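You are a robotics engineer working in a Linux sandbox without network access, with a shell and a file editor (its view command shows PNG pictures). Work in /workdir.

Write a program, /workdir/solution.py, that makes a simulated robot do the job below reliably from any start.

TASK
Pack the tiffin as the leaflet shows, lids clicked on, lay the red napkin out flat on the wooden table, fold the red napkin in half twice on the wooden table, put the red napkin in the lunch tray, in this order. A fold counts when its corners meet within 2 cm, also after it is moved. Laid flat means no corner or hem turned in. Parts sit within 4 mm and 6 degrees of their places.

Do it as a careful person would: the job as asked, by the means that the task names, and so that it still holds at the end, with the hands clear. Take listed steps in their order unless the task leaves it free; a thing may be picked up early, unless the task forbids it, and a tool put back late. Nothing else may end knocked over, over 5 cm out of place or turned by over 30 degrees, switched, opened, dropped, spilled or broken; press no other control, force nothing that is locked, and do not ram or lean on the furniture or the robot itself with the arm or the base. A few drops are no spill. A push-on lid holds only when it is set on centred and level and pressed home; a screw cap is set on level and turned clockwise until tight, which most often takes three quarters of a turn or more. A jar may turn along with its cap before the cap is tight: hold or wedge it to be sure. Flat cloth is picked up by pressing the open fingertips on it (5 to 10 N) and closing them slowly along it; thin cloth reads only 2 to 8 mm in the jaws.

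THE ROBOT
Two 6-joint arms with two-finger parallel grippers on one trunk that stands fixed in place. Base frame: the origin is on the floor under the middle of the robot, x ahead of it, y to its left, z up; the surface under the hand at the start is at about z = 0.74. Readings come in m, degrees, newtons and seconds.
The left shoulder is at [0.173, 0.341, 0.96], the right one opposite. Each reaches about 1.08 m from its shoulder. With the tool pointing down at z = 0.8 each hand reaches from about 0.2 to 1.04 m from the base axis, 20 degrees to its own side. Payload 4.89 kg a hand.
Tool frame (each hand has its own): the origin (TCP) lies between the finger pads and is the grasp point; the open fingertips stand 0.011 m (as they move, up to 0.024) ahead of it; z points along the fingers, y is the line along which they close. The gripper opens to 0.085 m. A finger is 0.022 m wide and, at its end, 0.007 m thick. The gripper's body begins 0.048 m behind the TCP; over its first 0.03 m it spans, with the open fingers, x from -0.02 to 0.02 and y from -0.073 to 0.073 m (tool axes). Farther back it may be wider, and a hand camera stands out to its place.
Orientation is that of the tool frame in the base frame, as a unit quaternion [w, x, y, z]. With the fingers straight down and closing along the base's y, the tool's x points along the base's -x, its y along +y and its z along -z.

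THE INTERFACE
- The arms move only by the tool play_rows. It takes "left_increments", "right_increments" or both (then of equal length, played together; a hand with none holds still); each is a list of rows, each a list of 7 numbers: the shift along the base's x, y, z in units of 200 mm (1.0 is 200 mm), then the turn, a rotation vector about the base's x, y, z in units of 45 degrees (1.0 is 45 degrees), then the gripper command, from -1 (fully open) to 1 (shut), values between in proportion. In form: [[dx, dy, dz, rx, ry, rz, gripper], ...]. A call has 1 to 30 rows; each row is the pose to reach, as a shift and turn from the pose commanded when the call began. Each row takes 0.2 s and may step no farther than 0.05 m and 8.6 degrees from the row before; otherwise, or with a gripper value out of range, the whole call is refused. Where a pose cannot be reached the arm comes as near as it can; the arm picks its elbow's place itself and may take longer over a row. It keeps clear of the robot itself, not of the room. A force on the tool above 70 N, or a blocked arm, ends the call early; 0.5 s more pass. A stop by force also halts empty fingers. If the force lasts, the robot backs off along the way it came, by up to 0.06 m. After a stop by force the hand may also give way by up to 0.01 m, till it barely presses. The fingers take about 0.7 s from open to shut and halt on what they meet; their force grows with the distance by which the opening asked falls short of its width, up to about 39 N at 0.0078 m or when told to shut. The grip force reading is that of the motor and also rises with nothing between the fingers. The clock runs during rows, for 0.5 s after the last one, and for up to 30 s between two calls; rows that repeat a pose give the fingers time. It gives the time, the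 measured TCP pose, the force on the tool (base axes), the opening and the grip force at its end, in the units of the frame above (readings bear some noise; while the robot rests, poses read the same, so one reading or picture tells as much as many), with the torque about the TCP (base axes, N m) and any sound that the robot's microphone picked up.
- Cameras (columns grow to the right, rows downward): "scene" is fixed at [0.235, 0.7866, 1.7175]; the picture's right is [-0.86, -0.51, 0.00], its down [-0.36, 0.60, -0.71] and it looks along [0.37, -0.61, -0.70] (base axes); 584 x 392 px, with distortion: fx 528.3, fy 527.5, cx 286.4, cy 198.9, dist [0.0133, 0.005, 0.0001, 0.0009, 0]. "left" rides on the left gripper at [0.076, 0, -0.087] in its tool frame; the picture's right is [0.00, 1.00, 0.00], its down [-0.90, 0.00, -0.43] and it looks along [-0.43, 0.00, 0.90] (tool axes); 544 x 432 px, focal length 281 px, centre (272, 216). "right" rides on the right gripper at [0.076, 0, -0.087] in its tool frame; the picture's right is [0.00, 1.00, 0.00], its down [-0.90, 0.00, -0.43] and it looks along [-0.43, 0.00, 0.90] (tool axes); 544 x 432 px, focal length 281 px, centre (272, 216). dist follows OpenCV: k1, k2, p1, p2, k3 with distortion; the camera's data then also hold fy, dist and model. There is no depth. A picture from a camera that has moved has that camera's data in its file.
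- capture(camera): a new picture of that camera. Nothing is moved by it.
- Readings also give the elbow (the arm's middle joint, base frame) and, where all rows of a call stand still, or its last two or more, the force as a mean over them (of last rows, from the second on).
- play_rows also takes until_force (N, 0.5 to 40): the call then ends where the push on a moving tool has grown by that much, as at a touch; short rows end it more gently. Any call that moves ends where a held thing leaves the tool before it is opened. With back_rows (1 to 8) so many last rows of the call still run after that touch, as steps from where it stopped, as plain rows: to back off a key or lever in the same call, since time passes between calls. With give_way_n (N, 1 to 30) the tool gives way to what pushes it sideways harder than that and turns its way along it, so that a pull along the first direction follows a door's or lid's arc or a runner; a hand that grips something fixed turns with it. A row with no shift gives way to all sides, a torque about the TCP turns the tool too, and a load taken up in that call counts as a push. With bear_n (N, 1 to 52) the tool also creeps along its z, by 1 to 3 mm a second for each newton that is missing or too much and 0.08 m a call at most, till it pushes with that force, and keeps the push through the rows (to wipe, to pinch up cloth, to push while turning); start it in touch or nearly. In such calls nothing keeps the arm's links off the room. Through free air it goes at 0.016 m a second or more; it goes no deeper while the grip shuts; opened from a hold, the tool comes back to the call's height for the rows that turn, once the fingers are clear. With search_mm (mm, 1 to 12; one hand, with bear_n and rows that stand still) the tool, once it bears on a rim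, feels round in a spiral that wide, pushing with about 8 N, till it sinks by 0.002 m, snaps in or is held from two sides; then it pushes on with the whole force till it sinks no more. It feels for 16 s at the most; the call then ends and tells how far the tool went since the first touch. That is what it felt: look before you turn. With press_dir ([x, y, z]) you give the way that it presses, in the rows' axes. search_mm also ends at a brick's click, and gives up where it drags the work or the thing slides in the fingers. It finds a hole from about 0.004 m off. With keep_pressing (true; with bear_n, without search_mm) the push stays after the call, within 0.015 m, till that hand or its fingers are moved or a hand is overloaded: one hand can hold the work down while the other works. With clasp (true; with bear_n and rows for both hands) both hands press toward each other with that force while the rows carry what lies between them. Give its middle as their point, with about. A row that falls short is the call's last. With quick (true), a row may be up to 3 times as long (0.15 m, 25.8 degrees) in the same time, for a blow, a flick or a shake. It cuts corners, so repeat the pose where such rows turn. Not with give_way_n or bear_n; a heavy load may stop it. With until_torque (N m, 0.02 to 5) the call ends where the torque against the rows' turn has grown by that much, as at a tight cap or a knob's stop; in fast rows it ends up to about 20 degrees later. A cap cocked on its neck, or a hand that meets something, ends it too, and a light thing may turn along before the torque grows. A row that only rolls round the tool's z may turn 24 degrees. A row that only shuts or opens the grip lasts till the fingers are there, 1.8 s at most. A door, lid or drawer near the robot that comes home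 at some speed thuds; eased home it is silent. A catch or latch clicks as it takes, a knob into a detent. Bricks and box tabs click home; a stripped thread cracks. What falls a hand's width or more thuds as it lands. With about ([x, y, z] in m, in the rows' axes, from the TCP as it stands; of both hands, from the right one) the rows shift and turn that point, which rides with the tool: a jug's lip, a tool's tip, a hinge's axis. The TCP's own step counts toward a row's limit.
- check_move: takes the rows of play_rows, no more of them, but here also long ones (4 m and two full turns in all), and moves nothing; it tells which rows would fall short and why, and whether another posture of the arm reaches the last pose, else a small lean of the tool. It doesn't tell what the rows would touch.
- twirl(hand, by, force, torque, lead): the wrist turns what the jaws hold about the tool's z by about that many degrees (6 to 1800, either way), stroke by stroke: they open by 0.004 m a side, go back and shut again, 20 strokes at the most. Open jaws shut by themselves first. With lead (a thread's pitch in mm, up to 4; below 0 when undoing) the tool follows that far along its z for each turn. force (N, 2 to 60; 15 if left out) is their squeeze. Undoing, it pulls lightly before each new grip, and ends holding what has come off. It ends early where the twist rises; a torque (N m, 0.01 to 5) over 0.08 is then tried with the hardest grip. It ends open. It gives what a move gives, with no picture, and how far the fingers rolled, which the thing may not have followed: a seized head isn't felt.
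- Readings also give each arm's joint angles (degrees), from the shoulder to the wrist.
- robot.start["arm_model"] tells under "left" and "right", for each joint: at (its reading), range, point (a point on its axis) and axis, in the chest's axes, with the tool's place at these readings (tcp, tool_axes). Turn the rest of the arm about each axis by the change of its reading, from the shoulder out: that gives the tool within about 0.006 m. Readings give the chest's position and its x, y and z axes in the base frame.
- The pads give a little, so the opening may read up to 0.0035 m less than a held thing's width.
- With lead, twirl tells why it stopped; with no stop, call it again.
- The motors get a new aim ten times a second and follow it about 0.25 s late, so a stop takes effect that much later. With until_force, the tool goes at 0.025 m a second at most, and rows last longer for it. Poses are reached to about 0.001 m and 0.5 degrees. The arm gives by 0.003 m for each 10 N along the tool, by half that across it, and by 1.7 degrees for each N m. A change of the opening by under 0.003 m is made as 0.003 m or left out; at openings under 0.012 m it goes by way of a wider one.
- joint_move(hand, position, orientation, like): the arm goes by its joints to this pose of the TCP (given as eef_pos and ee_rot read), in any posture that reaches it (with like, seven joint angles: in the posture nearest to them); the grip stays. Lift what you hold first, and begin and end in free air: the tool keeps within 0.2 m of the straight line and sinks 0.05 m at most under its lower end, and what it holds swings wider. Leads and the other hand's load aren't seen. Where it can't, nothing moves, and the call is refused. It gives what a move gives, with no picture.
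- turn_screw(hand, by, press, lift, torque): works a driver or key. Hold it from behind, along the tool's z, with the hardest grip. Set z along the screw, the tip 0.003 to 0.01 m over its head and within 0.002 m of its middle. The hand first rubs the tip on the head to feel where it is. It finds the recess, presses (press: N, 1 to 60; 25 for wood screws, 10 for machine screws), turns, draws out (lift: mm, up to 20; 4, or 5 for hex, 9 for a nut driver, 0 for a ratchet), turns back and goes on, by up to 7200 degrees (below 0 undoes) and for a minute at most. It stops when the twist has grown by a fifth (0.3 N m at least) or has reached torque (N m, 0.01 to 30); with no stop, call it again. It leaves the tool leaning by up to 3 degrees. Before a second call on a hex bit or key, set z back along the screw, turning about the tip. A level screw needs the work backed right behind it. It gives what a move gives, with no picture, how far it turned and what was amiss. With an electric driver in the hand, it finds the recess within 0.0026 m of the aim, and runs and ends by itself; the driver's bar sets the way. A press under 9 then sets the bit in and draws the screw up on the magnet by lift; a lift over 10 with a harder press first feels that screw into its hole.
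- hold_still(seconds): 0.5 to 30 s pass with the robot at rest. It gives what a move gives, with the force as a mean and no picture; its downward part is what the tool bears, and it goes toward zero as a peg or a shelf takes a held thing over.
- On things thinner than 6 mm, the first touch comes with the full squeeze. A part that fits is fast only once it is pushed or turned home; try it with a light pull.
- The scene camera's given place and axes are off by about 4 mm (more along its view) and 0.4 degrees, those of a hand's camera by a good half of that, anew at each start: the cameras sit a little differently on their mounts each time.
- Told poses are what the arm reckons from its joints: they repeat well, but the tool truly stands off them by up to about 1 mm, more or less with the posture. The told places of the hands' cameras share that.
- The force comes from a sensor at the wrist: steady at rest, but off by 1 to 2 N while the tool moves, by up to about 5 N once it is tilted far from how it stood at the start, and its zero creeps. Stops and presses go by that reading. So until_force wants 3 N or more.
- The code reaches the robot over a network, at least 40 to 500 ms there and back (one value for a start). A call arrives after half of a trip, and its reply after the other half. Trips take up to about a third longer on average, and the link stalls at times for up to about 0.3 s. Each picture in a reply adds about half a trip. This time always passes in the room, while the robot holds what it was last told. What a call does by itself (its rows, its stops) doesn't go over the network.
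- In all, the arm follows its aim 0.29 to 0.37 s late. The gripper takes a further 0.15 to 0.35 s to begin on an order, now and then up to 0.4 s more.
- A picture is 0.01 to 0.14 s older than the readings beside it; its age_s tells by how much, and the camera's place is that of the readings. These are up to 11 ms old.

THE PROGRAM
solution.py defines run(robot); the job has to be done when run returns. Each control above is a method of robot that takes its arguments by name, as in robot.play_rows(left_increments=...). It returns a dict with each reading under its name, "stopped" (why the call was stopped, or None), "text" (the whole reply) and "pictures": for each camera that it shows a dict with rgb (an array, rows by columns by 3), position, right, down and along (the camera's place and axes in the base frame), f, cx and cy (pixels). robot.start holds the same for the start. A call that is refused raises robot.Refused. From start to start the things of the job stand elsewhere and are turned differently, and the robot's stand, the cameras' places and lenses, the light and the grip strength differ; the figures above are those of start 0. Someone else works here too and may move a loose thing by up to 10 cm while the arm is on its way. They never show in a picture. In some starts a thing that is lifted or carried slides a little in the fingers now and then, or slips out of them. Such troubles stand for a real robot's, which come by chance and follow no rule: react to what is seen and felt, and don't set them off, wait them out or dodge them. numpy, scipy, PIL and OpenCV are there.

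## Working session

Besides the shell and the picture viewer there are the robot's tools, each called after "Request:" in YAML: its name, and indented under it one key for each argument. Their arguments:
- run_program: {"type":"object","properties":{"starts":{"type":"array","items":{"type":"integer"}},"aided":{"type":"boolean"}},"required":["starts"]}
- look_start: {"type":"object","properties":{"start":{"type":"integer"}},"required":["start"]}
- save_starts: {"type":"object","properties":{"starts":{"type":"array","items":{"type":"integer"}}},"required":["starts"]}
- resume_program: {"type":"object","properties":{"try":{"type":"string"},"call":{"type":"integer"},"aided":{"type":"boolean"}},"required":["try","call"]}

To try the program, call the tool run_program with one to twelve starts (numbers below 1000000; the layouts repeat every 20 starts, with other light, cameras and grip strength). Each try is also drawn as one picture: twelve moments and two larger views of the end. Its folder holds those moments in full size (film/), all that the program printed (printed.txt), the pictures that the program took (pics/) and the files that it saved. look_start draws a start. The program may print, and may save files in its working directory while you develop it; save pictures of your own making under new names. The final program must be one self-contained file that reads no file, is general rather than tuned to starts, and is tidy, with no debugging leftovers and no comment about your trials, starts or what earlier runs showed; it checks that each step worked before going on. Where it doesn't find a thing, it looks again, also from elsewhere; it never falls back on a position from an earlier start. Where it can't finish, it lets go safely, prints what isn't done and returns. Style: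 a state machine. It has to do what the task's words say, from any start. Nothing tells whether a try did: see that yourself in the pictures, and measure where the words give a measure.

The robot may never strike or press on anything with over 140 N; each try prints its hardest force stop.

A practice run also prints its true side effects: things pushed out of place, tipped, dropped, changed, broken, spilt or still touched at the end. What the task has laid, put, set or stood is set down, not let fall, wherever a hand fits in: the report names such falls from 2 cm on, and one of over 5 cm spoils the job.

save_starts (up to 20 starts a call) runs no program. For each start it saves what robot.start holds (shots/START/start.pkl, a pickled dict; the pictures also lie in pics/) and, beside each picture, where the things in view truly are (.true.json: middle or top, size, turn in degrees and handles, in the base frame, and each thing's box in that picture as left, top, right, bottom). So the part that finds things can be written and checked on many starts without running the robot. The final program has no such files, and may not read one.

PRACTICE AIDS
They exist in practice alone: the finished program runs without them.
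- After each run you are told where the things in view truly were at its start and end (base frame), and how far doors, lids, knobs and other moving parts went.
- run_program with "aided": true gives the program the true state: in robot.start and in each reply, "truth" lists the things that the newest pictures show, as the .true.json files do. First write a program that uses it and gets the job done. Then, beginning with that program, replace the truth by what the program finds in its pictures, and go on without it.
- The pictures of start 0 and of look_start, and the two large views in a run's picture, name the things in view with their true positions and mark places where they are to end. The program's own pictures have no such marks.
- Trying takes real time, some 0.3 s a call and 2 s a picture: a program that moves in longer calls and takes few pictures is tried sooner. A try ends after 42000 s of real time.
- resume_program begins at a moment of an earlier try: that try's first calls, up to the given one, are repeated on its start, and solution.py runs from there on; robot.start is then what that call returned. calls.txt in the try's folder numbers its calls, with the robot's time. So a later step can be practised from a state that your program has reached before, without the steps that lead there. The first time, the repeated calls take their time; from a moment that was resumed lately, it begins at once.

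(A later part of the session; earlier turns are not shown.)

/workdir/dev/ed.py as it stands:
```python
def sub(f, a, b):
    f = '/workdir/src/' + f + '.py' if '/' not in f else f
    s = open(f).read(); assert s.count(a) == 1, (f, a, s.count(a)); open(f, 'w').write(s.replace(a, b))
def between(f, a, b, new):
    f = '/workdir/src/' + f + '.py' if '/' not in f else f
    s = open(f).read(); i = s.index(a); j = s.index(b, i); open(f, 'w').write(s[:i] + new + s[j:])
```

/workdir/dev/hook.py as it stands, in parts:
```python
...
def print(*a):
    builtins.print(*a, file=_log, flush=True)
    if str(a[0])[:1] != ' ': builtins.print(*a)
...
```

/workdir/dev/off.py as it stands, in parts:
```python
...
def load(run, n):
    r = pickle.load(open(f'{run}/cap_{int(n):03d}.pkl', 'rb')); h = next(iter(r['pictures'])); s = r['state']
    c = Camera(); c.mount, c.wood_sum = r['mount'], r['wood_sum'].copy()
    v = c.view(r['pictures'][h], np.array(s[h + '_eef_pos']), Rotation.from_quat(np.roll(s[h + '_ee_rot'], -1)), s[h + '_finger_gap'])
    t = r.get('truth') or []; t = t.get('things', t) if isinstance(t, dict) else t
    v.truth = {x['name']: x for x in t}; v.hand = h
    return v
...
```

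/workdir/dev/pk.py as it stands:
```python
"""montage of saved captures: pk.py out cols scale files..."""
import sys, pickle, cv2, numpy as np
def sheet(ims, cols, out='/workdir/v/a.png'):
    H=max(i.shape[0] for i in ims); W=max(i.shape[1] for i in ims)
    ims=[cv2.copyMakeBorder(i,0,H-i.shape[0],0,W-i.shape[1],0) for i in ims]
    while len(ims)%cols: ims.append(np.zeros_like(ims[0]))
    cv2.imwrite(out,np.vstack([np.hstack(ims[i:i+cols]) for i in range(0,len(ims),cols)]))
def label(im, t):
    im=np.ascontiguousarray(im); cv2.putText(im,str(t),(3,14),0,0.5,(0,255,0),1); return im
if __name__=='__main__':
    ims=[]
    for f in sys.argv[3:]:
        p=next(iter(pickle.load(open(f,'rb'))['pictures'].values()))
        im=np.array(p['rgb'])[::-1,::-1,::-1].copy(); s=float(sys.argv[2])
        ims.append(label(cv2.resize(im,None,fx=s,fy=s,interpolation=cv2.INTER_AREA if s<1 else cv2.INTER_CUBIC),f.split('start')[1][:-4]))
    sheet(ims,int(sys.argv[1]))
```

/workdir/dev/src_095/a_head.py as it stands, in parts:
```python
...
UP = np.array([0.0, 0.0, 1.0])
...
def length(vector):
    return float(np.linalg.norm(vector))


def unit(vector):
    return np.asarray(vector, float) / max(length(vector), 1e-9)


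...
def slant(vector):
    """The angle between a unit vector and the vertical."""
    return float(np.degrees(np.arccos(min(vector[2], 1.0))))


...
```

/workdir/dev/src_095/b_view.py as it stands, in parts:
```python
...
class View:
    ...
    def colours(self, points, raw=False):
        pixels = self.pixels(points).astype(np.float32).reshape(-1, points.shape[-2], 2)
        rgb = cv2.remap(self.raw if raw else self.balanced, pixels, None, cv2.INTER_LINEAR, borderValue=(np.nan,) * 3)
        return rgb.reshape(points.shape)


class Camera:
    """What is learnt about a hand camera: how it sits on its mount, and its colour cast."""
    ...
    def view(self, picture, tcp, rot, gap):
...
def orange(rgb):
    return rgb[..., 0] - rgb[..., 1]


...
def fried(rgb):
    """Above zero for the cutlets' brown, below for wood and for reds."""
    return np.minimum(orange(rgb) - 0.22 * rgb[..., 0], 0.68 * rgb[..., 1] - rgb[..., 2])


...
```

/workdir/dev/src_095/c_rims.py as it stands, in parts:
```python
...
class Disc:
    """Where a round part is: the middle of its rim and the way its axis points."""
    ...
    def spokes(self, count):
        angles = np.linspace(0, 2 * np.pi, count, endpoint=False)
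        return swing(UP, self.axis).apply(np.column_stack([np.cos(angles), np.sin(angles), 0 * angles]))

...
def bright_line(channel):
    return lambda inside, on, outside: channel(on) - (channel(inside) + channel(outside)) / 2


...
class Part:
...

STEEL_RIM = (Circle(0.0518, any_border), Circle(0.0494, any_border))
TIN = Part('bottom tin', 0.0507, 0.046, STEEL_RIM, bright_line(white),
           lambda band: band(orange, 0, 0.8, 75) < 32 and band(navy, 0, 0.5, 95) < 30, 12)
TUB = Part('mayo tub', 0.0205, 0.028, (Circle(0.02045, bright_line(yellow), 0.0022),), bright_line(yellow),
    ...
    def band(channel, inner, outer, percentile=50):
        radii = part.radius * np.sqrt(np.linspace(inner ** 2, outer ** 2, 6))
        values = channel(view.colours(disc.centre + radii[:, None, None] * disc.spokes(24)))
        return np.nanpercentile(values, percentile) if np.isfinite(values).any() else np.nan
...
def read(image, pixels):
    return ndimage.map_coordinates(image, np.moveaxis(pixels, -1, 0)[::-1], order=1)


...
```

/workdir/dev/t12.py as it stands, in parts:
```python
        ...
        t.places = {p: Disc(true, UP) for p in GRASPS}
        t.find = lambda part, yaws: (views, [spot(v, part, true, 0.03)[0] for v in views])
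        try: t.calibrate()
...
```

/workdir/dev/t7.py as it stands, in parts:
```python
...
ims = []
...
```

```bash
cd /workdir/dev && sed -i 's/\[spot(v, part, true, 0.03)\[0\] for v in views\]/[(print([(round(best_fit([v], part, around_pose(p, 0.005, 0.001, part.lean), (1, 1, 0.003, 0.1, 0.1))[1], 2)) for p in likely_places(v, part, true, 0.03)], end=" "), t.spot(v, part, true, 0.03))[1] for v in views]/' t12.py && python3 t12.py ../src 080_start14 080_start34 083_start7 094_start5 097_start21 098_start25
```

```text
[0.86, 0.24, 0.29] [0.82, 0.27, 0.24, 0.29] [0.79, 0.28, 0.18] /workdir/runs/080_start14 'NoneType' object has no attribute 'centre'
[0.88, 0.27, 0.23, 0.21] [0.82, 0.22, 0.22] [0.85, 0.21, 0.28] /workdir/runs/080_start34 'NoneType' object has no attribute 'centre'
[0.69, 0.22, 0.28, 0.18] [0.69, 0.32, 0.19, 0.17] [0.21] /workdir/runs/083_start7 'NoneType' object has no attribute 'centre'
[0.84, 0.28, 0.31, 0.23] [0.87, 0.21, 0.24, 0.24] [0.81, 0.22, 0.25, 0.25] /workdir/runs/094_start5 'NoneType' object has no attribute 'centre'
[0.78, 0.29, 0.23] [0.26, 0.18, 0.24, 0.23] [0.76, 0.21, 0.24, 0.25] /workdir/runs/097_start21 'NoneType' object has no attribute 'centre'
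[0.82, 0.24, 0.26] [0.74, 0.18, 0.22] [0.72, 0.17, 0.28] 097_start21 [-1.8  1.7 -0.5 -0.9 -0.6 -0.2] [-0.7 -1.4 -0. ] 0.1 0.73 | was 0.1 0.73 -0.7 -1.4 -0. 
[0.88, 0.28, 0.28] [0.85, 0.24, 0.24, 0.17] [0.21, 0.27, 0.16, 0.19] /workdir/runs/098_start25 'NoneType' object has no attribute 'centre'
[0.91, 0.28, 0.23, 0.22] [0.83, 0.26, 0.23, 0.19] [0.82, 0.18, 0.24] 2 [1.017 0.775 1.033 0.775]
```

```bash
cd /workdir && for f in runs/0[6-9]*/log.txt; do grep -m1 -B1 "  mount " $f | head -1; done | sort | uniq -c; cd dev; cat > t13.py <<'EOF'
import glob, re, pickle, sys, numpy as np
src = ''.join(l for f in sorted(glob.glob('../src/*.py')) for l in open(f) if '#DBG' not in l)
exec(src)
from pk import *
np.set_printoptions(precision=0, suppress=True, linewidth=200)
res = {'cutlet tin': [], 'bottom tin': []}; ims = []
for log in sorted(sum([glob.glob(f'/workdir/runs/{p}/log.txt') for p in sys.argv[1:]], [])):
    d = log[:-8]; text = open(log).read()
    for m in re.finditer(r'  pic (\d+) left\n  (mount .*|measure) (cutlet tin|bottom tin) \[([^\]]*)\] tilt ([0-9.]+) share ([0-9.]+) ERR \[([^\]]*)\] truetilt 0', text):
        n = int(m[1]); true = (np.array(m[4].split(), float) - np.array(m[7].split(), float)) / 1000
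        if length(np.array(m[7].split(), float)) > 5: continue
        cam = Camera()
        for k in range(n - 2 + (m[2] == 'measure'), n + 1):
            c = pickle.load(open(f'{d}/cap_{k:03d}.pkl', 'rb')); s = c['state']; cam.wood_sum = c['wood_sum'].copy(); cam.mount = c['mount']
            v = cam.view(c['pictures']['left'], np.array(s['left_eef_pos']), Rotation.from_quat(np.roll(s['left_ee_rot'], -1)), s['left_finger_gap'])
            disc = Disc(true, UP); radii = 0.0507 * np.sqrt(np.linspace(0, 0.64, 6)); col = v.colours(disc.centre + radii[:, None, None] * disc.spokes(24))
            res[m[3]].append([*np.nanpercentile(orange(col), [75, 85, 90]), *np.nanpercentile(fried(col), [75, 85, 90])])
            if (m[3] == 'cutlet tin') != (res[m[3]][-1][0] > 32 + (4 if m[3] == 'cutlet tin' else -6)): ims.append(label(cv2.resize(c['pictures']['left']['rgb'][:, :, ::-1], None, fx=.5, fy=.5), f'{d[14:]} {k} {res[m[3]][-1][0]:.0f}'))
for k, v in res.items(): print(k, len(v)); print(np.percentile(v, [0, 1, 5, 50, 95, 99, 100], axis=0).T)
print(len(ims)); sheet(ims[::max(1, len(ims) // 12)][:12], 4)
EOF
python3 t13.py '08*' '09*'
```

```text
      1   pic 12 left
    167   pic 5 left
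     13   pic 6 left
      1   pic 7 left
     14   pic 8 left
      1   pic 9 left
cutlet tin 606
[[ 31.  33.  36.  48.  59.  63.  64.]
 [ 40.  42.  44.  52.  63.  67.  69.]
 [ 40.  43.  46.  54.  63.  67.  69.]
 [-12.  -3.   2.   9.  12.  13.  13.]
 [ -3.   4.   8.  11.  17.  18.  23.]
 [  0.   5.   9.  12.  17.  18.  23.]]
bottom tin 428
[[ -3.  -1.  -0.   4.  12.  23.  33.]
 [ -2.  -1.  -0.   4.  24.  41.  48.]
 [ -2.  -1.  -0.   4.  31.  41.  48.]
 [-82. -79. -73. -41. -20.  -5.  -2.]
 [-74. -73. -63. -30. -12.  -1.   1.]
 [-68. -65. -58. -25.  -8.  -1.   1.]]
40
```

```bash
cd /workdir/dev && sed 's/(round(best_fit(\[v\], part, around_pose(p, 0.005, 0.001, part.lean), (1, 1, 0.003, 0.1, 0.1))\[1\], 2)) for p in likely_places(v, part, true, 0.03)\], end=" ")/(lambda f: ((p.centre - true) * 1000, round(f[1], 2), round(f[0].tilt), colours_suit(v, part, f[0])))(best_fit([v], part, around_pose(p, 0.005, 0.001, part.lean), (1, 1, 0.003, 0.1, 0.1))) for p in likely_places(v, part, true, 0.03)], colours_suit(v, part, Disc(true, UP)), np.nanpercentile(orange(v.colours(true + 0.0507 * np.sqrt(np.linspace(0, 0.64, 6))[:, None, None] * Disc(true, UP).spokes(24))), [50, 75, 90]))/' t12.py > t14.py && python3 t14.py ../src 080_start14 083_start7 094_start5 098_start25
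```

```text
[(array([ 1.3, -0.7,  0. ]), 0.86, 1, True), (array([-22.7,   7.3,   0. ]), 0.24, 12, False), (array([  7.3, -26.7,   0. ]), 0.29, 14, True)] True [17.1 42.6 44.2]
[(array([-0.7, -0.7,  0. ]), 0.82, 1, False), (array([11.3, 17.3,  0. ]), 0.27, 2, True), (array([-24.7,  15.3,   0. ]), 0.24, 6, False), (array([ -0.7, -18.7,   0. ]), 0.29, 11, True)] True [16.  35.6 47.8]
[(array([-2.7,  3.3,  0. ]), 0.79, 0, True), (array([-26.7,   3.3,   0. ]), 0.28, 14, False), (array([17.3, 21.3,  0. ]), 0.18, 10, True)] True [21.  49.2 52.9]
/workdir/runs/080_start14 'NoneType' object has no attribute 'centre'
[(array([ 1.3, -0.7,  0. ]), 0.69, 1, True), (array([-22.7,   7.3,   0. ]), 0.22, 13, False), (array([-22.7,  -4.7,   0. ]), 0.28, 7, True), (array([  7.3, -26.7,   0. ]), 0.18, 15, True)] True [25.6 58.8 59.2]
[(array([-0.7, -2.7,  0. ]), 0.69, 4, True), (array([ 9.3, 15.3,  0. ]), 0.32, 13, True), (array([-26.7,  13.3,   0. ]), 0.19, 8, False), (array([ -2.7, -20.7,   0. ]), 0.17, 10, True)] True [18.1 50.9 56.8]
[(array([17.3, 19.3,  0. ]), 0.21, 12, True)] True [19.2 42.6 43.4]
/workdir/runs/083_start7 'NoneType' object has no attribute 'centre'
[(array([ 3.3, -0.7,  0. ]), 0.84, 1, True), (array([-22.7,  -4.7,   0. ]), 0.28, 13, True), (array([-22.7,   7.3,   0. ]), 0.31, 13, False), (array([ -4.7, -28.7,   0. ]), 0.23, 6, True)] True [20.8 49.8 50.2]
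[(array([-0.7, -2.7,  0. ]), 0.87, 1, False), (array([11.3, 15.3,  0. ]), 0.21, 13, True), (array([-26.7,   7.3,   0. ]), 0.24, 8, True), (array([ -0.7, -20.7,   0. ]), 0.24, 11, True)] True [18.2 48.7 53.4]
[(array([-4.7,  1.3,  0. ]), 0.81, 1, True), (array([17.3, 17.3,  0. ]), 0.22, 13, True), (array([-28.7,   1.3,   0. ]), 0.25, 11, True), (array([-8.7, 19.3,  0. ]), 0.25, 2, True)] True [18.4 53.5 55.3]
/workdir/runs/094_start5 'NoneType' object has no attribute 'centre'
[(array([ 1.3, -2.7,  0. ]), 0.88, 1, True), (array([-22.7,   5.3,   0. ]), 0.28, 12, False), (array([  7.3, -28.7,   0. ]), 0.28, 14, True)] True [19.2 44.9 44.9]
[(array([-0.7, -2.7,  0. ]), 0.85, 1, True), (array([ 9.3, 15.3,  0. ]), 0.24, 15, True), (array([-24.7,  13.3,   0. ]), 0.24, 5, False), (array([ -2.7, -22.7,   0. ]), 0.17, 13, True)] True [14.9 41.1 43.7]
[(array([17.3, 19.3,  0. ]), 0.21, 12, False), (array([-28.7,   1.3,   0. ]), 0.27, 4, False), (array([-8.7, 19.3,  0. ]), 0.16, 3, True), (array([-22.7,  19.3,   0. ]), 0.19, 1, False)] True [15.8 39.1 39.5]
/workdir/runs/098_start25 'NoneType' object has no attribute 'centre'
[(array([ 1.3, -2.7,  0. ]), 0.91, 1, True), (array([-24.7,   7.3,   0. ]), 0.28, 12, False), (array([25.3,  9.3,  0. ]), 0.23, 9, True), (array([  7.3, -26.7,   0. ]), 0.22, 14, True)] True [20.4 46.4 48.4]
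[(array([-0.7, -2.7,  0. ]), 0.83, 0, True), (array([11.3, 17.3,  0. ]), 0.26, 12, True), (array([-24.7,  13.3,   0. ]), 0.23, 13, False), (array([ -2.7, -20.7,   0. ]), 0.19, 14, True)] True [16.1 46.6 49.7]
[(array([-0.7,  1.3,  0. ]), 0.82, 0, True), (array([17.3, 19.3,  0. ]), 0.18, 11, True), (array([-24.7,   5.3,   0. ]), 0.24, 4, True)] True [17.  42.4 42.7]
1 [0.497 0.817 0.5   0.82 ]
```

View /workdir/v/a.png

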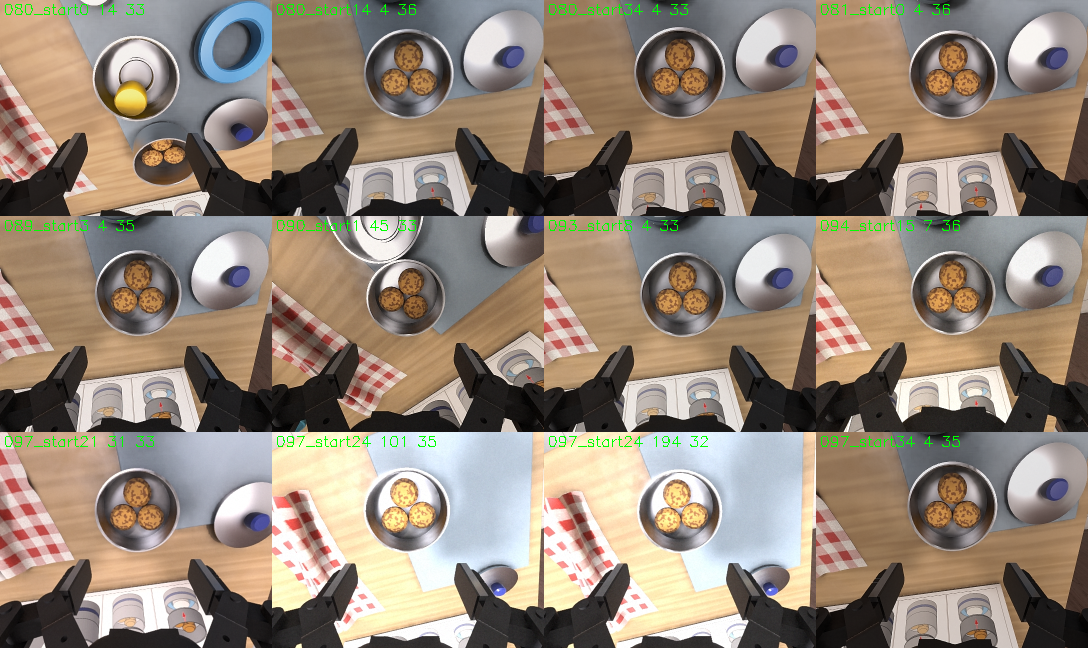

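```bash
cd /workdir/dev && cat > t15.py <<'EOF'
import glob, re, pickle, sys, numpy as np, random
src = ''.join(l for f in sorted(glob.glob('../src/*.py')) for l in open(f) if '#DBG' not in l)
exec(src)
files = sorted(sum([glob.glob(f'/workdir/runs/{p}/cap_*.pkl') for p in sys.argv[1:]], []))
random.seed(0); files = [f for f in files if int(f[-7:-4]) < 9 or random.random() < 0.25]
print(len(files)); out = []; rng = np.random.default_rng(0)
for f in files:
    c = pickle.load(open(f, 'rb'))
    if 'left' not in c['pictures'] or not c.get('truth') or 'wood_sum' not in c: continue
    t = c['truth']; t = t.get('things', t) if isinstance(t, dict) else t; t = {x['name']: x for x in t}
    s = c['state']; cam = Camera(); cam.wood_sum = c['wood_sum'].copy(); cam.mount = c['mount']; v = None
    for name, h, above in (('bottom tiffin tin', .023, ('cutlet tin', 'tiffin lid')), ('cutlet tin', .025, ('tiffin lid',)), ('tiffin lid', -.009, ())):
        if name not in t or t[name]['tilt'] > 10: continue
        p = np.array(t[name]['centre']) + h * UP
        if any(a in t and length((np.array(t[a]['centre']) - p)[:2]) < 0.09 for a in above): continue
        v = v or cam.view(c['pictures']['left'], np.array(s['left_eef_pos']), Rotation.from_quat(np.roll(s['left_ee_rot'], -1)), s['left_finger_gap'])
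        for k in range(3):
            col = v.colours(p + rng.normal(0, 0.0015, 3) + 0.0507 * np.sqrt(np.linspace(0, 0.64, 6))[:, None, None] * Disc(p, UP).spokes(24))
            if np.isfinite(col).mean() > 0.8: out.append((name, f, slant(unit(v.origin - p)), length(v.origin - p), col))
pickle.dump(out, open('cols.pkl', 'wb')); print(len(out))
EOF
time python3 t15.py '06*' '07*' '08*' '09*'
cat > t16.py <<'EOF'
import glob, pickle, numpy as np
exec(''.join(l for f in sorted(glob.glob('../src/*.py')) for l in open(f) if '#DBG' not in l))
np.set_printoptions(precision=0, suppress=True, linewidth=200)
D = pickle.load(open('cols.pkl', 'rb'))
for lo, hi in ((0, 25), (25, 40), (40, 55)):
  for name in ('cutlet tin', 'bottom tiffin tin', 'tiffin lid'):
    C = np.array([d[4] for d in D if d[0] == name and lo <= d[2] < hi]).reshape(-1, 144, 3); print(lo, name, len(C))
    for ch, q in ((orange, 75), (orange, 85), (fried, 85), (fried, 90), (fried, 95)):
        print('   ', ch.__name__, q, np.percentile(np.nanpercentile(ch(C), q, axis=1), [0, 0.3, 1, 5, 20] if name == 'cutlet tin' else [80, 95, 99, 99.7, 100]))
EOF
python3 t16.py
```

```text
5364
21644
0 cutlet tin 2664
    orange 75 [23. 28. 30. 34. 39.]
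    orange 85 [32. 39. 40. 43. 48.]
    fried 85 [-15.  -2.   2.   8.   9.]
    fried 90 [-9.  1.  6.  9. 10.]
    fried 95 [-2.  5.  8. 10. 11.]
0 bottom tiffin tin 3895
    orange 75 [ 6. 17. 28. 33. 39.]
    orange 85 [ 7. 23. 40. 45. 48.]
    fried 85 [-23. -16.  -5.  -1.   1.]
    fried 90 [-20. -12.  -4.  -1.   1.]
    fried 95 [-15.  -6.  -1.   0.   2.]
0 tiffin lid 550
    orange 75 [ 7. 10. 31. 34. 34.]
    orange 85 [ 9. 11. 31. 34. 34.]
    fried 85 [-46. -39. -24. -20. -20.]
    fried 90 [-42. -35. -22. -19. -19.]
    fried 95 [-36. -30. -21. -19. -19.]
25 cutlet tin 1341
    orange 75 [30. 35. 39. 43. 47.]
    orange 85 [38. 40. 43. 48. 53.]
    fried 85 [ 3.  4.  5.  7. 10.]
    fried 90 [ 5.  7.  8.  9. 11.]
    fried 95 [ 6.  9. 10. 11. 13.]
25 bottom tiffin tin 2245
    orange 75 [ 8. 20. 30. 34. 37.]
    orange 85 [ 9. 26. 40. 43. 46.]
    fried 85 [-18.  -6.  -0.   1.   3.]
    fried 90 [-15.  -4.  -0.   1.   3.]
    fried 95 [-10.  -1.   1.   1.   3.]
25 tiffin lid 2775
    orange 75 [ 9. 10. 12. 13. 16.]
    orange 85 [11. 13. 15. 16. 17.]
    fried 85 [-29. -24. -20. -19. -18.]
    fried 90 [-28. -23. -20. -18. -18.]
    fried 95 [-25. -22. -18. -17. -14.]
40 cutlet tin 3449
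    orange 75 [19. 30. 33. 39. 43.]
    orange 85 [26. 37. 43. 48. 52.]
    fried 85 [-7. -5. -1.  6.  9.]
    fried 90 [-3. -0.  3.  9. 11.]
    fried 95 [-1.  4.  7. 11. 13.]
40 bottom tiffin tin 1169
    orange 75 [ 8. 20. 25. 29. 35.]
    orange 85 [11. 32. 39. 40. 41.]
    fried 85 [-9. -1.  4.  5.  6.]
    fried 90 [-8. -1.  4.  5.  6.]
    fried 95 [-5.  1.  4.  5.  6.]
40 tiffin lid 2847
    orange 75 [12. 14. 16. 17. 50.]
    orange 85 [14. 16. 18. 24. 50.]
    fried 85 [-20. -17. -14.  -4.  14.]
    fried 90 [-20. -17. -14.  10.  14.]
    fried 95 [-19. -16. -14.  12.  14.]
real	1m10.208s
user	0m39.478s
sys	0m13.506s
```

```bash
cd /workdir/dev && cat > t16.py <<'EOF'
import glob, pickle, numpy as np
exec(''.join(l for f in sorted(glob.glob('../src/*.py')) for l in open(f) if '#DBG' not in l))
D = pickle.load(open('cols.pkl', 'rb'))
for lo, hi in ((0, 25), (25, 40), (40, 55), (55, 65)):
  for name in ('cutlet tin', 'bottom tiffin tin', 'tiffin lid'):
    C = np.array([d[4] for d in D if d[0] == name and lo <= d[2] < hi]).reshape(-1, 144, 3)
    P = lambda ch, q: np.nanpercentile(ch(C), q, axis=1)
    f, o, o2 = P(fried, 95), P(orange, 75), P(orange, 85)
    print(lo, name, len(C), [int((t != (name == 'cutlet tin')).sum()) for t in (o > 32, f > 3, f > 4, f > 5, (f > 2) & (o2 > 32), (f > 2) & (o > 22), (f > 3) & (o > 22))])
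EOF
python3 t16.py
```

```text
0 cutlet tin 2664 [68, 2, 4, 9, 2, 1, 2]
0 bottom tiffin tin 3895 [18, 0, 0, 0, 0, 0, 0]
0 tiffin lid 550 [4, 0, 0, 0, 0, 0, 0]
25 cutlet tin 1341 [2, 0, 0, 0, 0, 0, 0]
25 bottom tiffin tin 2245 [17, 0, 0, 0, 3, 3, 0]
25 tiffin lid 2775 [0, 0, 0, 0, 0, 0, 0]
40 cutlet tin 3449 [25, 7, 12, 19, 3, 3, 7]
40 bottom tiffin tin 1169 [3, 28, 15, 5, 32, 9, 7]
40 tiffin lid 2847 [5, 12, 12, 12, 6, 6, 6]
55 cutlet tin 204 [58, 0, 0, 0, 0, 33, 33]
55 bottom tiffin tin 174 [0, 2, 2, 0, 2, 5, 2]
55 tiffin lid 192 [0, 0, 0, 0, 0, 0, 0]
```

```bash
cd /workdir/dev && cat >> t16.py <<'EOF'
from pk import *
bad = sorted({(d[1], d[0], round(d[2])) for d in D if d[2] < 60 and (np.nanpercentile(fried(d[4]), 95) > 4) != (d[0] == 'cutlet tin')})
print([(b[0][14:-4], b[1][:3], b[2]) for b in bad])
sheet([label(cv2.resize(pickle.load(open(b[0], 'rb'))['pictures']['left']['rgb'][:, :, ::-1], None, fx=.4, fy=.4), b[0][14:-4] + b[1][:3]) for b in bad[::2]], 5)
EOF
python3 t16.py | tail -1
```

```text
[('063_start24/cap_003', 'cut', 49), ('069_start44/cap_019', 'bot', 54), ('074_start210/cap_001', 'cut', 43), ('076_start0/cap_067', 'bot', 54), ('076_start0/cap_148', 'bot', 53), ('076_start0/cap_156', 'bot', 54), ('076_start18/cap_106', 'cut', 55), ('076_start2/cap_068', 'bot', 54), ('076_start2/cap_103', 'bot', 44), ('076_start2/cap_109', 'bot', 45), ('076_start2/cap_114', 'bot', 53), ('076_start4/cap_019', 'bot', 53), ('076_start4/cap_058', 'tif', 47), ('079_start1/cap_082', 'bot', 52), ('079_start1/cap_087', 'bot', 51), ('079_start1/cap_097', 'bot', 51), ('079_start1/cap_127', 'bot', 52), ('079_start18/cap_048', 'bot', 57), ('089_start4/cap_011', 'tif', 45), ('090_start0/cap_018', 'tif', 52), ('090_start4/cap_058', 'tif', 52), ('093_start13/cap_020', 'bot', 45),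 ('097_start24/cap_022', 'cut', 48), ('097_start24/cap_161', 'cut', 16), ('098_start21/cap_062', 'cut', 16), ('098_start21/cap_170', 'cut', 16), ('098_start24/cap_003', 'cut', 49)]
```

View /workdir/v/a.png

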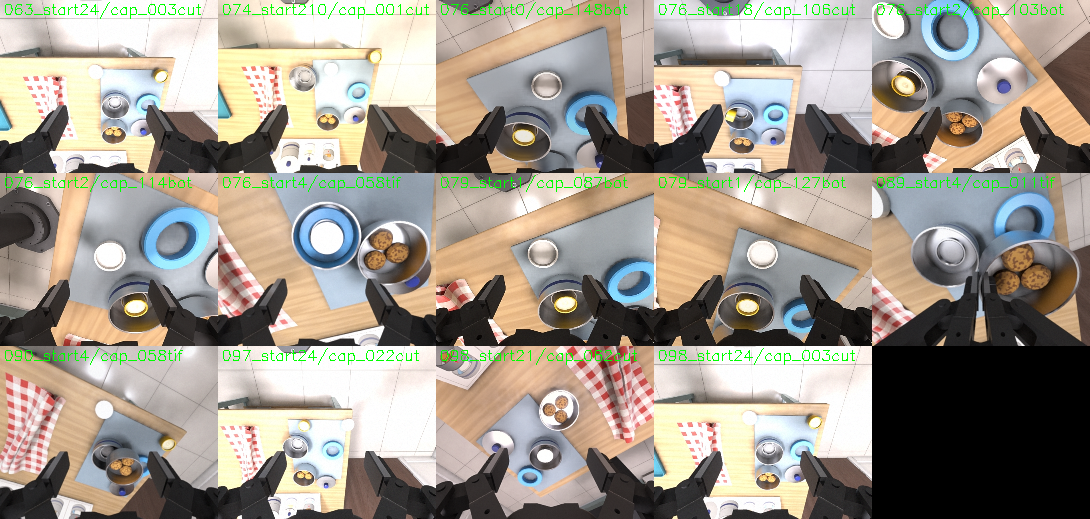

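```bash
cd /workdir/dev && cat > t16.py <<'EOF'
import glob, pickle, numpy as np
exec(''.join(l for f in sorted(glob.glob('../src/*.py')) for l in open(f) if '#DBG' not in l))
D = pickle.load(open('cols.pkl', 'rb'))
for lo, hi in ((0, 25), (25, 40), (40, 55), (55, 65)):
  for name in ('cutlet tin', 'bottom tiffin tin', 'tiffin lid'):
    C = np.array([d[4] for d in D if d[0] == name and lo <= d[2] < hi]).reshape(-1, 144, 3)
    P = lambda ch, q: np.nanpercentile(ch(C), q, axis=1)
    f, o, o2 = P(fried, 95), P(orange, 75), P(orange, 85)
    print(lo, name, len(C), [int((t != (name == 'cutlet tin')).sum()) for t in (o > 32, f > 4, o + 3 * f > 42, o + 4 * f > 45, o2 + 3 * f > 50, o2 + 4 * f > 52, o2 + 4 * f > 56)], np.percentile(o2 + 4 * f, [0, 0.3, 1, 99, 99.7, 100]).round())
EOF
python3 t16.py
```

```text
0 cutlet tin 2664 [68, 4, 2, 2, 2, 2, 2] [ 27.  66.  78. 129. 134. 142.]
0 bottom tiffin tin 3895 [18, 0, 0, 0, 2, 1, 0] [-278. -256. -224.   28.   40.   54.]
0 tiffin lid 550 [4, 0, 0, 0, 0, 0, 0] [-274. -272. -269.  -55.  -43.  -42.]
25 cutlet tin 1341 [2, 0, 0, 0, 0, 0, 0] [ 78.  85.  89. 128. 132. 137.]
25 bottom tiffin tin 2245 [17, 0, 0, 0, 0, 0, 0] [-274. -249. -215.   38.   42.   48.]
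25 tiffin lid 2775 [0, 0, 0, 0, 0, 0, 0] [-247. -218. -207.  -63.  -57.  -40.]
40 cutlet tin 3449 [25, 12, 9, 9, 12, 10, 12] [ 23.  53.  70. 135. 140. 149.]
40 bottom tiffin tin 1169 [3, 15, 1, 2, 15, 19, 9] [-266. -243. -222.   55.   58.   63.]
40 tiffin lid 2847 [5, 12, 12, 12, 12, 12, 12] [-266. -217. -163.  -43.   73.  106.]
55 cutlet tin 204 [58, 0, 10, 4, 0, 0, 0] [ 60.  66.  70. 145. 147. 148.]
55 bottom tiffin tin 174 [0, 2, 0, 1, 0, 0, 0] [-175. -174. -174.   44.   51.   52.]
55 tiffin lid 192 [0, 0, 0, 0, 0, 0, 0] [-225. -221. -210.   -5.   -4.   -4.]
```

```bash
cd /workdir/dev && python3 - <<'EOF'
from ed import *
sub('c_rims', '''STEEL_RIM = (Circle''', '''def holds_cutlets(band):
    return band(orange, 0, 0.8, 75) + 4 * band(fried, 0, 0.8, 95) > 45


STEEL_RIM = (Circle''')
sub('c_rims', "lambda band: band(orange, 0, 0.8, 75) < 32 and band(navy", "lambda band: not holds_cutlets(band) and band(navy")
sub('c_rims', '''STEEL_RIM, bright_line(white),
                  lambda band: band(orange, 0, 0.8, 75) > 32, 12, lambda''', '''STEEL_RIM, bright_line(white), holds_cutlets, 12, lambda''')
EOF
cd ..; grep -n "STATE\|While\|measure\|hold\|any " runs/098_start30/log.txt | sed -n '/FIND_PART 4/,$p' | cut -c1-170 | head -40; grep -n -B12 "not between" runs/098_start25/log.txt | cut -c1-190
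```

```text
274: STATE FIND_PART 4 344.4 call 128
279:  measure tiffin lid [870.6 396.6 755.6] tilt 9.6 share 1.00 ERR [-0.9  0.7 -0.5] truetilt 10
280: STATE PUT_PART 4 351.2 call 132
290:While putting a part in the tiffin: the tiffin lid slipped out of the fingers
293: STATE LOOK_ROUND 4 366.8 call 142
306:  any tiffin lid [822.6 387.5 754.3] tilt 0.5 share 0.87 ERR [-1.5  1.5 -1.7] truetilt 0
308: STATE STAND_TIN 4 385.0 call 154
313:  measure cutlet tin [685.8 278.9 834.6] tilt 2.3 share 0.49 ERR [ 0.7  0.2 -2.4] truetilt 0
314: STATE FIND_PART 4 393.3 call 158
323:  measure tiffin lid [823.  386.6 755.7] tilt 0.3 share 0.92 ERR [-1.1  0.5 -0.3] truetilt 0
324: STATE PUT_PART 4 404.3 call 166
334:While putting a part in the tiffin: the tiffin lid slipped out of the fingers
337: STATE LOOK_ROUND 4 420.8 call 176
350:  any tiffin lid [821.2 376.3 755. ] tilt 1.6 share 0.86 ERR [-2.1  0.3 -1. ] truetilt 0
352: STATE STAND_TIN 4 439.2 call 188
357:  measure cutlet tin [685.8 279.4 836.9] tilt 0.6 share 0.53 ERR [-0.1  0.6 -0.1] truetilt 0
358: STATE FIND_PART 4 448.0 call 192
363:  measure tiffin lid [821.9 376.  755.9] tilt 0.2 share 0.97 ERR [-1.1  0.  -0.1] truetilt 0
364: STATE PUT_PART 4 456.5 call 196
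374:  hold [ 0.   0.2 -0.3] tiffin lid [685.8 384.6 854.7] tilt 0.2 share 0.91 ERR [-0.2  0.6 -0.3] truetilt 0
381: STATE FIND_PART 4 477.3 call 208
386:  measure tiffin lid [686.  279.4 839.5] tilt 0.1 share 0.92 ERR [0.  0.4 0.5] truetilt 0
387: STATE CLICK_LID 4 482.3 call 212
394: STATE FIND_TRAY 5 494.1 call 218
195- STATE FIND_PART 2 241.5 call 102
196-      t=244.1 l p=[0.7314, 0.406, 0.8444] e=[-0.2 -0.3 -0.7] F=[0.7, -0.8, 0.4] g=0.0853/0.0    
197-  pic 46 left
198-      t=247.2 l p=[0.7314, 0.4057, 0.8452] e=[-0.2 -0.6  0.1] F=[0.5, -0.7, -0.1] g=0.0853/0.0    
199-  pic 47 left
200-  measure cooling ring [731.1 409.  766.7] tilt 0.2 share 0.87 ERR [ 0.1 -0.1  0.2] truetilt 0
201- STATE PUT_PART 2 247.2 call 106
202-      t=248.9 l p=[0.7312, 0.4085, 0.838] e=[ 0.1 -0.5 -0.4] F=[1.0, -0.5, -0.2] g=0.0157/0.1    
203-      t=249.8 l p=[0.7314, 0.4084, 0.8258] e=[ 0.3 -0.6  0.2] F=[0.2, -0.4, 0.4] g=0.0157/0.1    
204-      t=252.2 l p=[0.731, 0.4083, 0.793] e=[-0.1 -0.7  8.9] F=[1.0, -0.4, 1.1] g=0.0157/0.0 {'until_force': 4.0}   row 9 (left hand): the force on the tool changed by as much as was aske
205-  pic 48 left
206-  follow [-1.2  1.   0.2] cooling ring [729.9 409.9 767.2] tilt 0.0 share 0.05 ERR [51.9  9.9  0.7] truetilt 0
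207:While putting a part in the tiffin: the cooling ring is not between the fingers
```

```bash
cd /workdir; sed -n '280,290p;324,334p' runs/098_start30/log.txt | cut -c1-220; grep -B12 "SHUFFLE TROUBLE" runs/098_start24/log.txt runs/098_start21/log.txt | cut -c20-220 | grep -v pic | grep -E "follow|TROUBLE|until"; grep -B8 "do not agree" runs/098_start27/log.txt | cut -c1-200
```

```text
 STATE PUT_PART 4 351.2 call 132
      t=353.0 l p=[0.8795, 0.3973, 0.8773] e=[-0.6  0.4  0.3] F=[-0.2, -0.6, -0.1] g=0.0503/0.1    
      t=354.1 l p=[0.8798, 0.3974, 0.8391] e=[-0.3  0.5 -0.6] F=[-0.2, 0.8, -0.2] g=0.0503/0.0    
      t=357.0 l p=[0.8757, 0.3972, 0.7897] e=[-0.1  0.4 -0.1] F=[-0.4, -0.3, -0.4] g=0.0503/0.1 {'until_force': 4.0}   
  pic 68 left
  follow [ 0.3 -0.3 -0.1] tiffin lid [870.9 396.3 755.6] tilt 9.8 share 1.00 ERR [-0.5  0.4 -0.6] truetilt 10
      t=359.3 l p=[0.8756, 0.3971, 0.7898] e=[-0.2  0.3 -0. ] F=[-0.7, -0.6, 0.1] g=0.026/32.4    
      t=361.2 l p=[0.8754, 0.3972, 0.8901] e=[-0.4  0.4  0. ] F=[-0.6, -0.4, -1.7] g=0.026/32.5    
      t=362.9 l p=[0.7857, 0.3802, 0.8893] e=[-0.2  0.2 -0.8] F=[-0.2, 0.1, -0.9] g=0.0068/1.5  thud  row 5 (left hand): the held thing left the tool; the commanded pose is now 
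      t=363.8 l p=[0.7856, 0.3801, 0.8907] e=[-0.3  0.1  0.6] F=[-0.4, 0.2, -0.8] g=0.0/25.9    
While putting a part in the tiffin: the tiffin lid slipped out of the fingers
 STATE PUT_PART 4 404.3 call 166
      t=407.3 l p=[0.8228, 0.3866, 0.8751] e=[-0.2  0.   0.5] F=[-0.8, 0.0, 0.2] g=0.0503/0.0    
      t=408.4 l p=[0.8229, 0.3868, 0.8413] e=[-0.1  0.2  0.2] F=[-0.6, 1.0, -0.7] g=0.0503/0.1    
      t=411.3 l p=[0.8228, 0.387, 0.7916] e=[-0.2  0.4  0.5] F=[-1.1, -0.2, 0.2] g=0.0503/0.0 {'until_force': 4.0}   
  pic 81 left
  follow [ 0.1  0.2 -0.8] tiffin lid [823.1 386.7 755.7] tilt 0.1 share 0.98 ERR [-0.9  0.8 -0.3] truetilt 0
      t=413.6 l p=[0.8228, 0.3869, 0.7915] e=[-0.2  0.3  0.4] F=[-1.0, -0.1, -0.1] g=0.026/31.9    
      t=415.1 l p=[0.8228, 0.3867, 0.8879] e=[-0.2  0.1 -0.2] F=[-0.2, -0.1, -0.4] g=0.0/2.6    row 5 (left hand): the held thing left the tool; the commanded pose is now 
      t=416.1 l p=[0.8228, 0.3867, 0.888] e=[-0.2  0.1 -0.1] F=[-0.4, 0.0, -0.4] g=0.0/24.8    
      t=418.2 l p=[0.6858, 0.3839, 0.8878] e=[ 0.3 -0.  -0.3] F=[-0.4, 0.6, -1.1] g=0.0/24.7    
While putting a part in the tiffin: the tiffin lid slipped out of the fingers
g.txt-      t=97.5 l p=[0.8644, 0.2955, 0.7909] e=[-0.1 -0.2 -0.2] F=[0.2, 0.1, 1.0] g=0.0504/0.0 {'until_force': 4.0}   
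g.txt-  follow [-4.3 -0.  -0.5] tiffin lid [860.2 295.7 756. ] tilt 0.2 share 0.25 ERR [23.3 12.6  0. ] truetilt 0
g.txt: SHUFFLE TROUBLE the tiffin lid is not between the fingers
g.txt-      t=34.7 l p=[0.5754, 0.0672, 0.8079] e=[-0.1 -0.4  7.9] F=[0.0, 0.4, -0.3] g=0.0248/0.1 {'until_force': 4.0}   row 11 (left hand): the force on the tool changed by as much as was asked; 
g.txt-  follow [ 3.1  4.2 -0.2] bottom tin [578.6 122.3 793.8] tilt 0.3 share 0.21 ERR [-15.3 -21.7  -0.2] truetilt 0
g.txt: SHUFFLE TROUBLE the bottom tin is not between the fingers
      t=185.2 l p=[0.6223, 0.1764, 0.801] e=[0. 0. 0.] F=[0.1, -0.3, 0.3] g=0.0591/0.1    
      t=186.9 l p=[0.6224, 0.1764, 0.8361] e=[ 0.  -0.1  0.1] F=[0.3, -0.2, -0.1] g=0.0591/0.1    
 STATE FIND_PART 1 186.9 call 58
      t=189.6 l p=[0.6327, 0.1481, 0.8649] e=[ 0.2 -0.1  0.4] F=[0.2, 0.0, 0.3] g=0.0848/0.1    
  pic 34 left
      t=193.1 l p=[0.6508, 0.187, 0.8644] e=[ 0.4  0.3 -0.1] F=[0.4, -0.4, 0.1] g=0.0848/0.1    
  pic 35 left
  measure tub lid [621.7 176.1 785.9] tilt 0.2 share 0.37 ERR [-1.3 -0.9  0.7] truetilt 0
While looking at a part: the pictures of the tub lid do not agree
```

```bash
cd /workdir; for p in "tub lid" "mayo tub" "cooling ring" "cutlet tin" "tiffin lid" "bottom tin"; do echo -n "$p: "; grep -h "  measure $p" runs/0[6-9]*/log.txt | grep "truetilt [0-3]$" | sed -E 's/.*share ([0-9.]+).*/\1/' | sort -n | awk '{a[NR]=$1} END {print NR, a[1],a[2],a[3],a[4],a[5],a[6],a[8],a[10],a[15],a[20], a[int(NR/2)]}'; done; grep "  measure " runs/0[6-9]*/log.txt | grep "truetilt [0-3]$" | grep -E "share 0.([0-3].|4[0-7])" | cut -c6-150; cd dev; python3 - <<'EOF'
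import pickle, cv2
from pk import *
sheet([pickle.load(open(f'/workdir/runs/098_start27/cap_{k:03d}.pkl','rb'))['pictures']['left']['rgb'][60:260,170:380,::-1] for k in (34,35,38,39)], 4)
EOF
```

```text
tub lid: 267 0.32 0.37 0.50 0.50 0.50 0.53 0.55 0.55 0.58 0.62 0.80
mayo tub: 335 0.12 0.18 0.22 0.75 0.82 0.83 0.85 0.87 0.90 0.92 1.00
cooling ring: 214 0.52 0.62 0.63 0.63 0.67 0.68 0.68 0.70 0.75 0.77 0.92
cutlet tin: 276 0.43 0.43 0.48 0.49 0.49 0.50 0.52 0.52 0.55 0.57 0.71
tiffin lid: 174 0.52 0.77 0.78 0.78 0.82 0.82 0.85 0.87 0.88 0.90 0.95
bottom tin: 531 0.48 0.48 0.49 0.49 0.51 0.53 0.55 0.55 0.56 0.57 0.76
079_start19/log.txt:  measure mayo tub [552.8 301.2 834. ] tilt 0.1 share 0.12 ERR [ 46.8  51.2 806. ] truetilt 0
079_start19/log.txt:  measure mayo tub [563.3 291.4 832.1] tilt 0.0 share 0.18 ERR [ 57.3  41.4 804.1] truetilt 0
079_start19/log.txt:  measure mayo tub [560.2 294.8 831.8] tilt 0.0 share 0.22 ERR [ 54.2  44.8 803.8] truetilt 0
097_start24/log.txt:  measure tub lid [700.3 143.1 785.8] tilt 0.2 share 0.32 ERR [ 0.3 -0.9  0.6] truetilt 0
097_start24/log.txt:  measure cutlet tin [701.9 144.4 832.2] tilt 0.6 share 0.43 ERR [ 1.2  0.6 -4.8] truetilt 0
097_start24/log.txt:  measure cutlet tin [703.2 142.  831.4] tilt 0.3 share 0.43 ERR [ 2.1 -2.2 -5.6] truetilt 0
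098_start27/log.txt:  measure tub lid [621.7 176.1 785.9] tilt 0.2 share 0.37 ERR [-1.3 -0.9  0.7] truetilt 0
```

View /workdir/v/a.png

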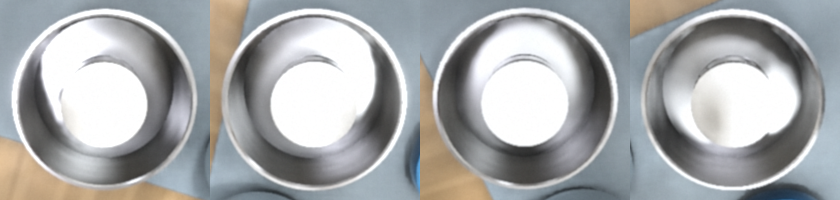

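```bash
cd /workdir; python3 - <<'EOF'
import re, glob, numpy as np
np.set_printoptions(precision=1, suppress=True, linewidth=200)
R = {}
for f in sorted(glob.glob('runs/0[6-9]*/log.txt')):
    if '098_start21' in f: continue
    for m in re.finditer(r'  pic (\d+) left\n  measure ([a-z ]+) \[([^\]]*)\] tilt ([0-9.]+) share ([0-9.]+) ERR \[([^\]]*)\] truetilt 0', open(f).read()):
        p = np.array(m[3].split(), float); e = np.array(m[6].split(), float)
        if abs(e).max() > 30: continue
        R.setdefault((m[2], round((p[2] - e[2]) / 10) * 10), []).append((np.hypot(*e[:2]), e[2], float(m[4]), float(m[5]), f[5:-8], m[1]))
for k, v in sorted(R.items()):
    a = np.array([x[:4] for x in v])
    if len(v) > 20: print(k, len(v), 'xy', np.percentile(a[:, 0], [50, 95, 100]), 'z', np.percentile(a[:, 1], [0, 5, 50, 95, 100]), 'tilt', np.percentile(a[:, 2], [95, 100]), [(x[4], x[5], float(x[1]), x[2], x[3]) for x in v if abs(x[1]) > 2.2 or x[2] > 2])
EOF
```

```text
('bottom tin', 790) 517 xy [0.6 1.7 2.1] z [-1.9 -0.2  0.2  0.6  2.3] tilt [0.7 3.5] [('068_start4', '7', -0.1, 2.8, 0.7), ('069_start15', '7', -1.9, 2.6, 0.7), ('069_start19', '49', -0.7, 3.5, 0.57), ('097_start22', '31', 2.3, 0.2, 0.74)]
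('cooling ring', 770) 201 xy [0.7 1.5 2. ] z [-0.5 -0.3  0.6  1.7  3.6] tilt [1.2 1.6] [('069_start50', '36', 2.6, 1.6, 0.68), ('097_start22', '49', 2.3, 0.1, 0.88), ('097_start22', '54', 3.6, 0.9, 0.68)]
('cutlet tin', 800) 137 xy [0.5 1.2 1.7] z [-0.9 -0.4  0.   0.4  1.9] tilt [0.9 2. ] []
('cutlet tin', 840) 138 xy [0.6 1.3 3. ] z [-5.6 -1.2  0.1  0.6  2.1] tilt [1.  6.5] [('063_start37', '37', 1.0, 2.4, 0.57), ('097_start24', '112', -4.8, 0.6, 0.43), ('097_start24', '175', -2.9, 6.5, 0.52), ('097_start24', '187', -5.6, 0.3, 0.43), ('098_start30', '76', -2.4, 2.3, 0.49)]
('mayo tub', 780) 308 xy [0.5 1.2 1.7] z [-3.  -2.4 -1.7 -0.8  0.8] tilt [2.2 3.8] [('063_start1', '9', -1.0, 2.1, 1.0), ('063_start10', '15', -2.0, 2.1, 1.0), ('063_start10', '20', -2.3, 1.8, 0.98), ('063_start24', '14', -2.1, 3.8, 0.98), ('063_start24', '19', -2.5, 3.7, 0.95), ('063_start25', '20', -1.5, 2.2, 1.0), ('063_start25', '25', -2.1, 2.6, 1.0), ('063_start28', '17', -2.6, 2.4, 0.93), ('063_start32', '13', -2.0, 2.6, 0.97), ('063_start32', '18', -2.0, 2.1, 0.98), ('063_start33', '17', -2.4, 1.4, 1.0), ('063_start37', '9', -0.7, 2.3, 1.0), ('063_start37', '14', -1.4, 2.1, 0.98), ('063_start39', '9', -1.8, 2.2, 1.0), ('063_start9', '9', -1.2, 2.2, 1.0), ('069_start13', '17', -2.3, 1.5, 1.0), ('069_start15', '12', -2.1, 2.3, 1.0), ('069_start19', '9', -3.0, 2.6, 1.0), ('069_start19', '17', -2.9, 1.9, 0.95), ('069_start21', '9', -1.4, 2.7, 0.97), ('069_start21', '14', -2.3, 1.9, 1.0), ('069_start22', '9', -2.0, 2.4, 0.95), ('069_start22', '14', -2.3, 2.7, 0.93), ('069_start27', '9', -1.9, 2.1, 1.0), ('069_start27', '14', -2.7, 2.4, 0.9), ('069_start44', '14', -2.3, 2.2, 0.98), ('069_start49', '9', -1.8, 2.2, 1.0), ('072_start17', '14', -2.4, 0.2, 0.92), ('072_start18', '9', -1.8, 2.4, 0.98), ('072_start51',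 '13', -1.7, 2.4, 1.0), ('072_start51', '18', -2.3, 0.4, 0.98), ('074_start203', '20', -2.3, 0.7, 1.0), ('074_start203', '25', -2.5, 0.3, 0.93), ('075_start52', '13', -2.3, 0.5, 1.0), ('075_start63', '12', -2.3, 0.6, 1.0), ('076_start19', '15', -2.3, 0.6, 0.92), ('078_start7', '28', -2.5, 0.2, 1.0), ('079_start14', '12', -2.5, 0.6, 0.93), ('079_start19', '10', -2.4, 0.6, 1.0), ('079_start7', '22', -2.3, 0.4, 1.0), ('079_start7', '35', -2.4, 0.4, 0.97), ('083_start7', '31', -2.5, 0.5, 1.0), ('083_start7', '36', -2.6, 0.4, 0.92), ('090_start7', '14', -2.6, 0.2, 0.95), ('093_start11', '14', -2.3, 0.4, 0.98), ('094_start15', '21', -2.3, 0.4, 0.97), ('097_start23', '27', -2.3, 0.2, 0.98), ('097_start27', '37', -2.5, 0.3, 0.95), ('098_start27', '27', -2.7, 0.5, 0.87), ('098_start30', '42', -2.3, 0.2, 0.95)]
('tiffin lid', 760) 97 xy [0.6 1.4 1.8] z [-0.3 -0.   0.5  1.1  2.7] tilt [0.7 1. ] [('097_start22', '66', 2.7, 0.2, 0.98)]
('tiffin lid', 840) 77 xy [0.5 1.3 1.7] z [0.1 0.3 0.7 1.3 3. ] tilt [0.6 1.3] [('097_start22', '70', 3.0, 0.5, 0.77)]
('tub lid', 760) 125 xy [0.6 1.2 1.9] z [-0.6 -0.3  0.2  0.9  2.1] tilt [2.1 2.8] [('063_start24', '25', 0.3, 2.7, 0.75), ('063_start33', '20', -0.2, 2.4, 0.85), ('069_start13', '20', -0.1, 2.4, 0.9), ('069_start19', '23', -0.3, 2.8, 0.82), ('069_start27', '20', 0.9, 2.1, 0.77), ('074_start211', '27', 0.1, 2.2, 0.97), ('097_start27', '40', 0.8, 2.8, 0.75)]
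('tub lid', 780) 30 xy [0.6 1.3 2. ] z [-3.7 -1.8  0.2  0.7  0.8] tilt [ 7.6 16.3] [('069_start49', '25', -3.7, 13.6, 0.73), ('072_start18', '25', -2.8, 16.3, 0.62)]
('tub lid', 790) 106 xy [0.6 1.4 1.7] z [-3.8 -0.3  0.4  1.5  3.3] tilt [ 2.6 12.1] [('063_start10', '28', -0.1, 2.7, 0.75), ('063_start24', '30', 0.8, 3.5, 0.65), ('069_start15', '25', -3.4, 10.6, 0.68), ('069_start18', '25', 1.8, 2.1, 0.65), ('069_start27', '25', 1.0, 3.0, 0.78), ('069_start44', '25', 0.2, 2.4, 0.8), ('071_start10', '22', -3.8, 12.1, 0.68), ('071_start10', '28', -2.5, 6.8, 0.68), ('097_start22', '46', 3.3, 0.2, 0.72)]
```

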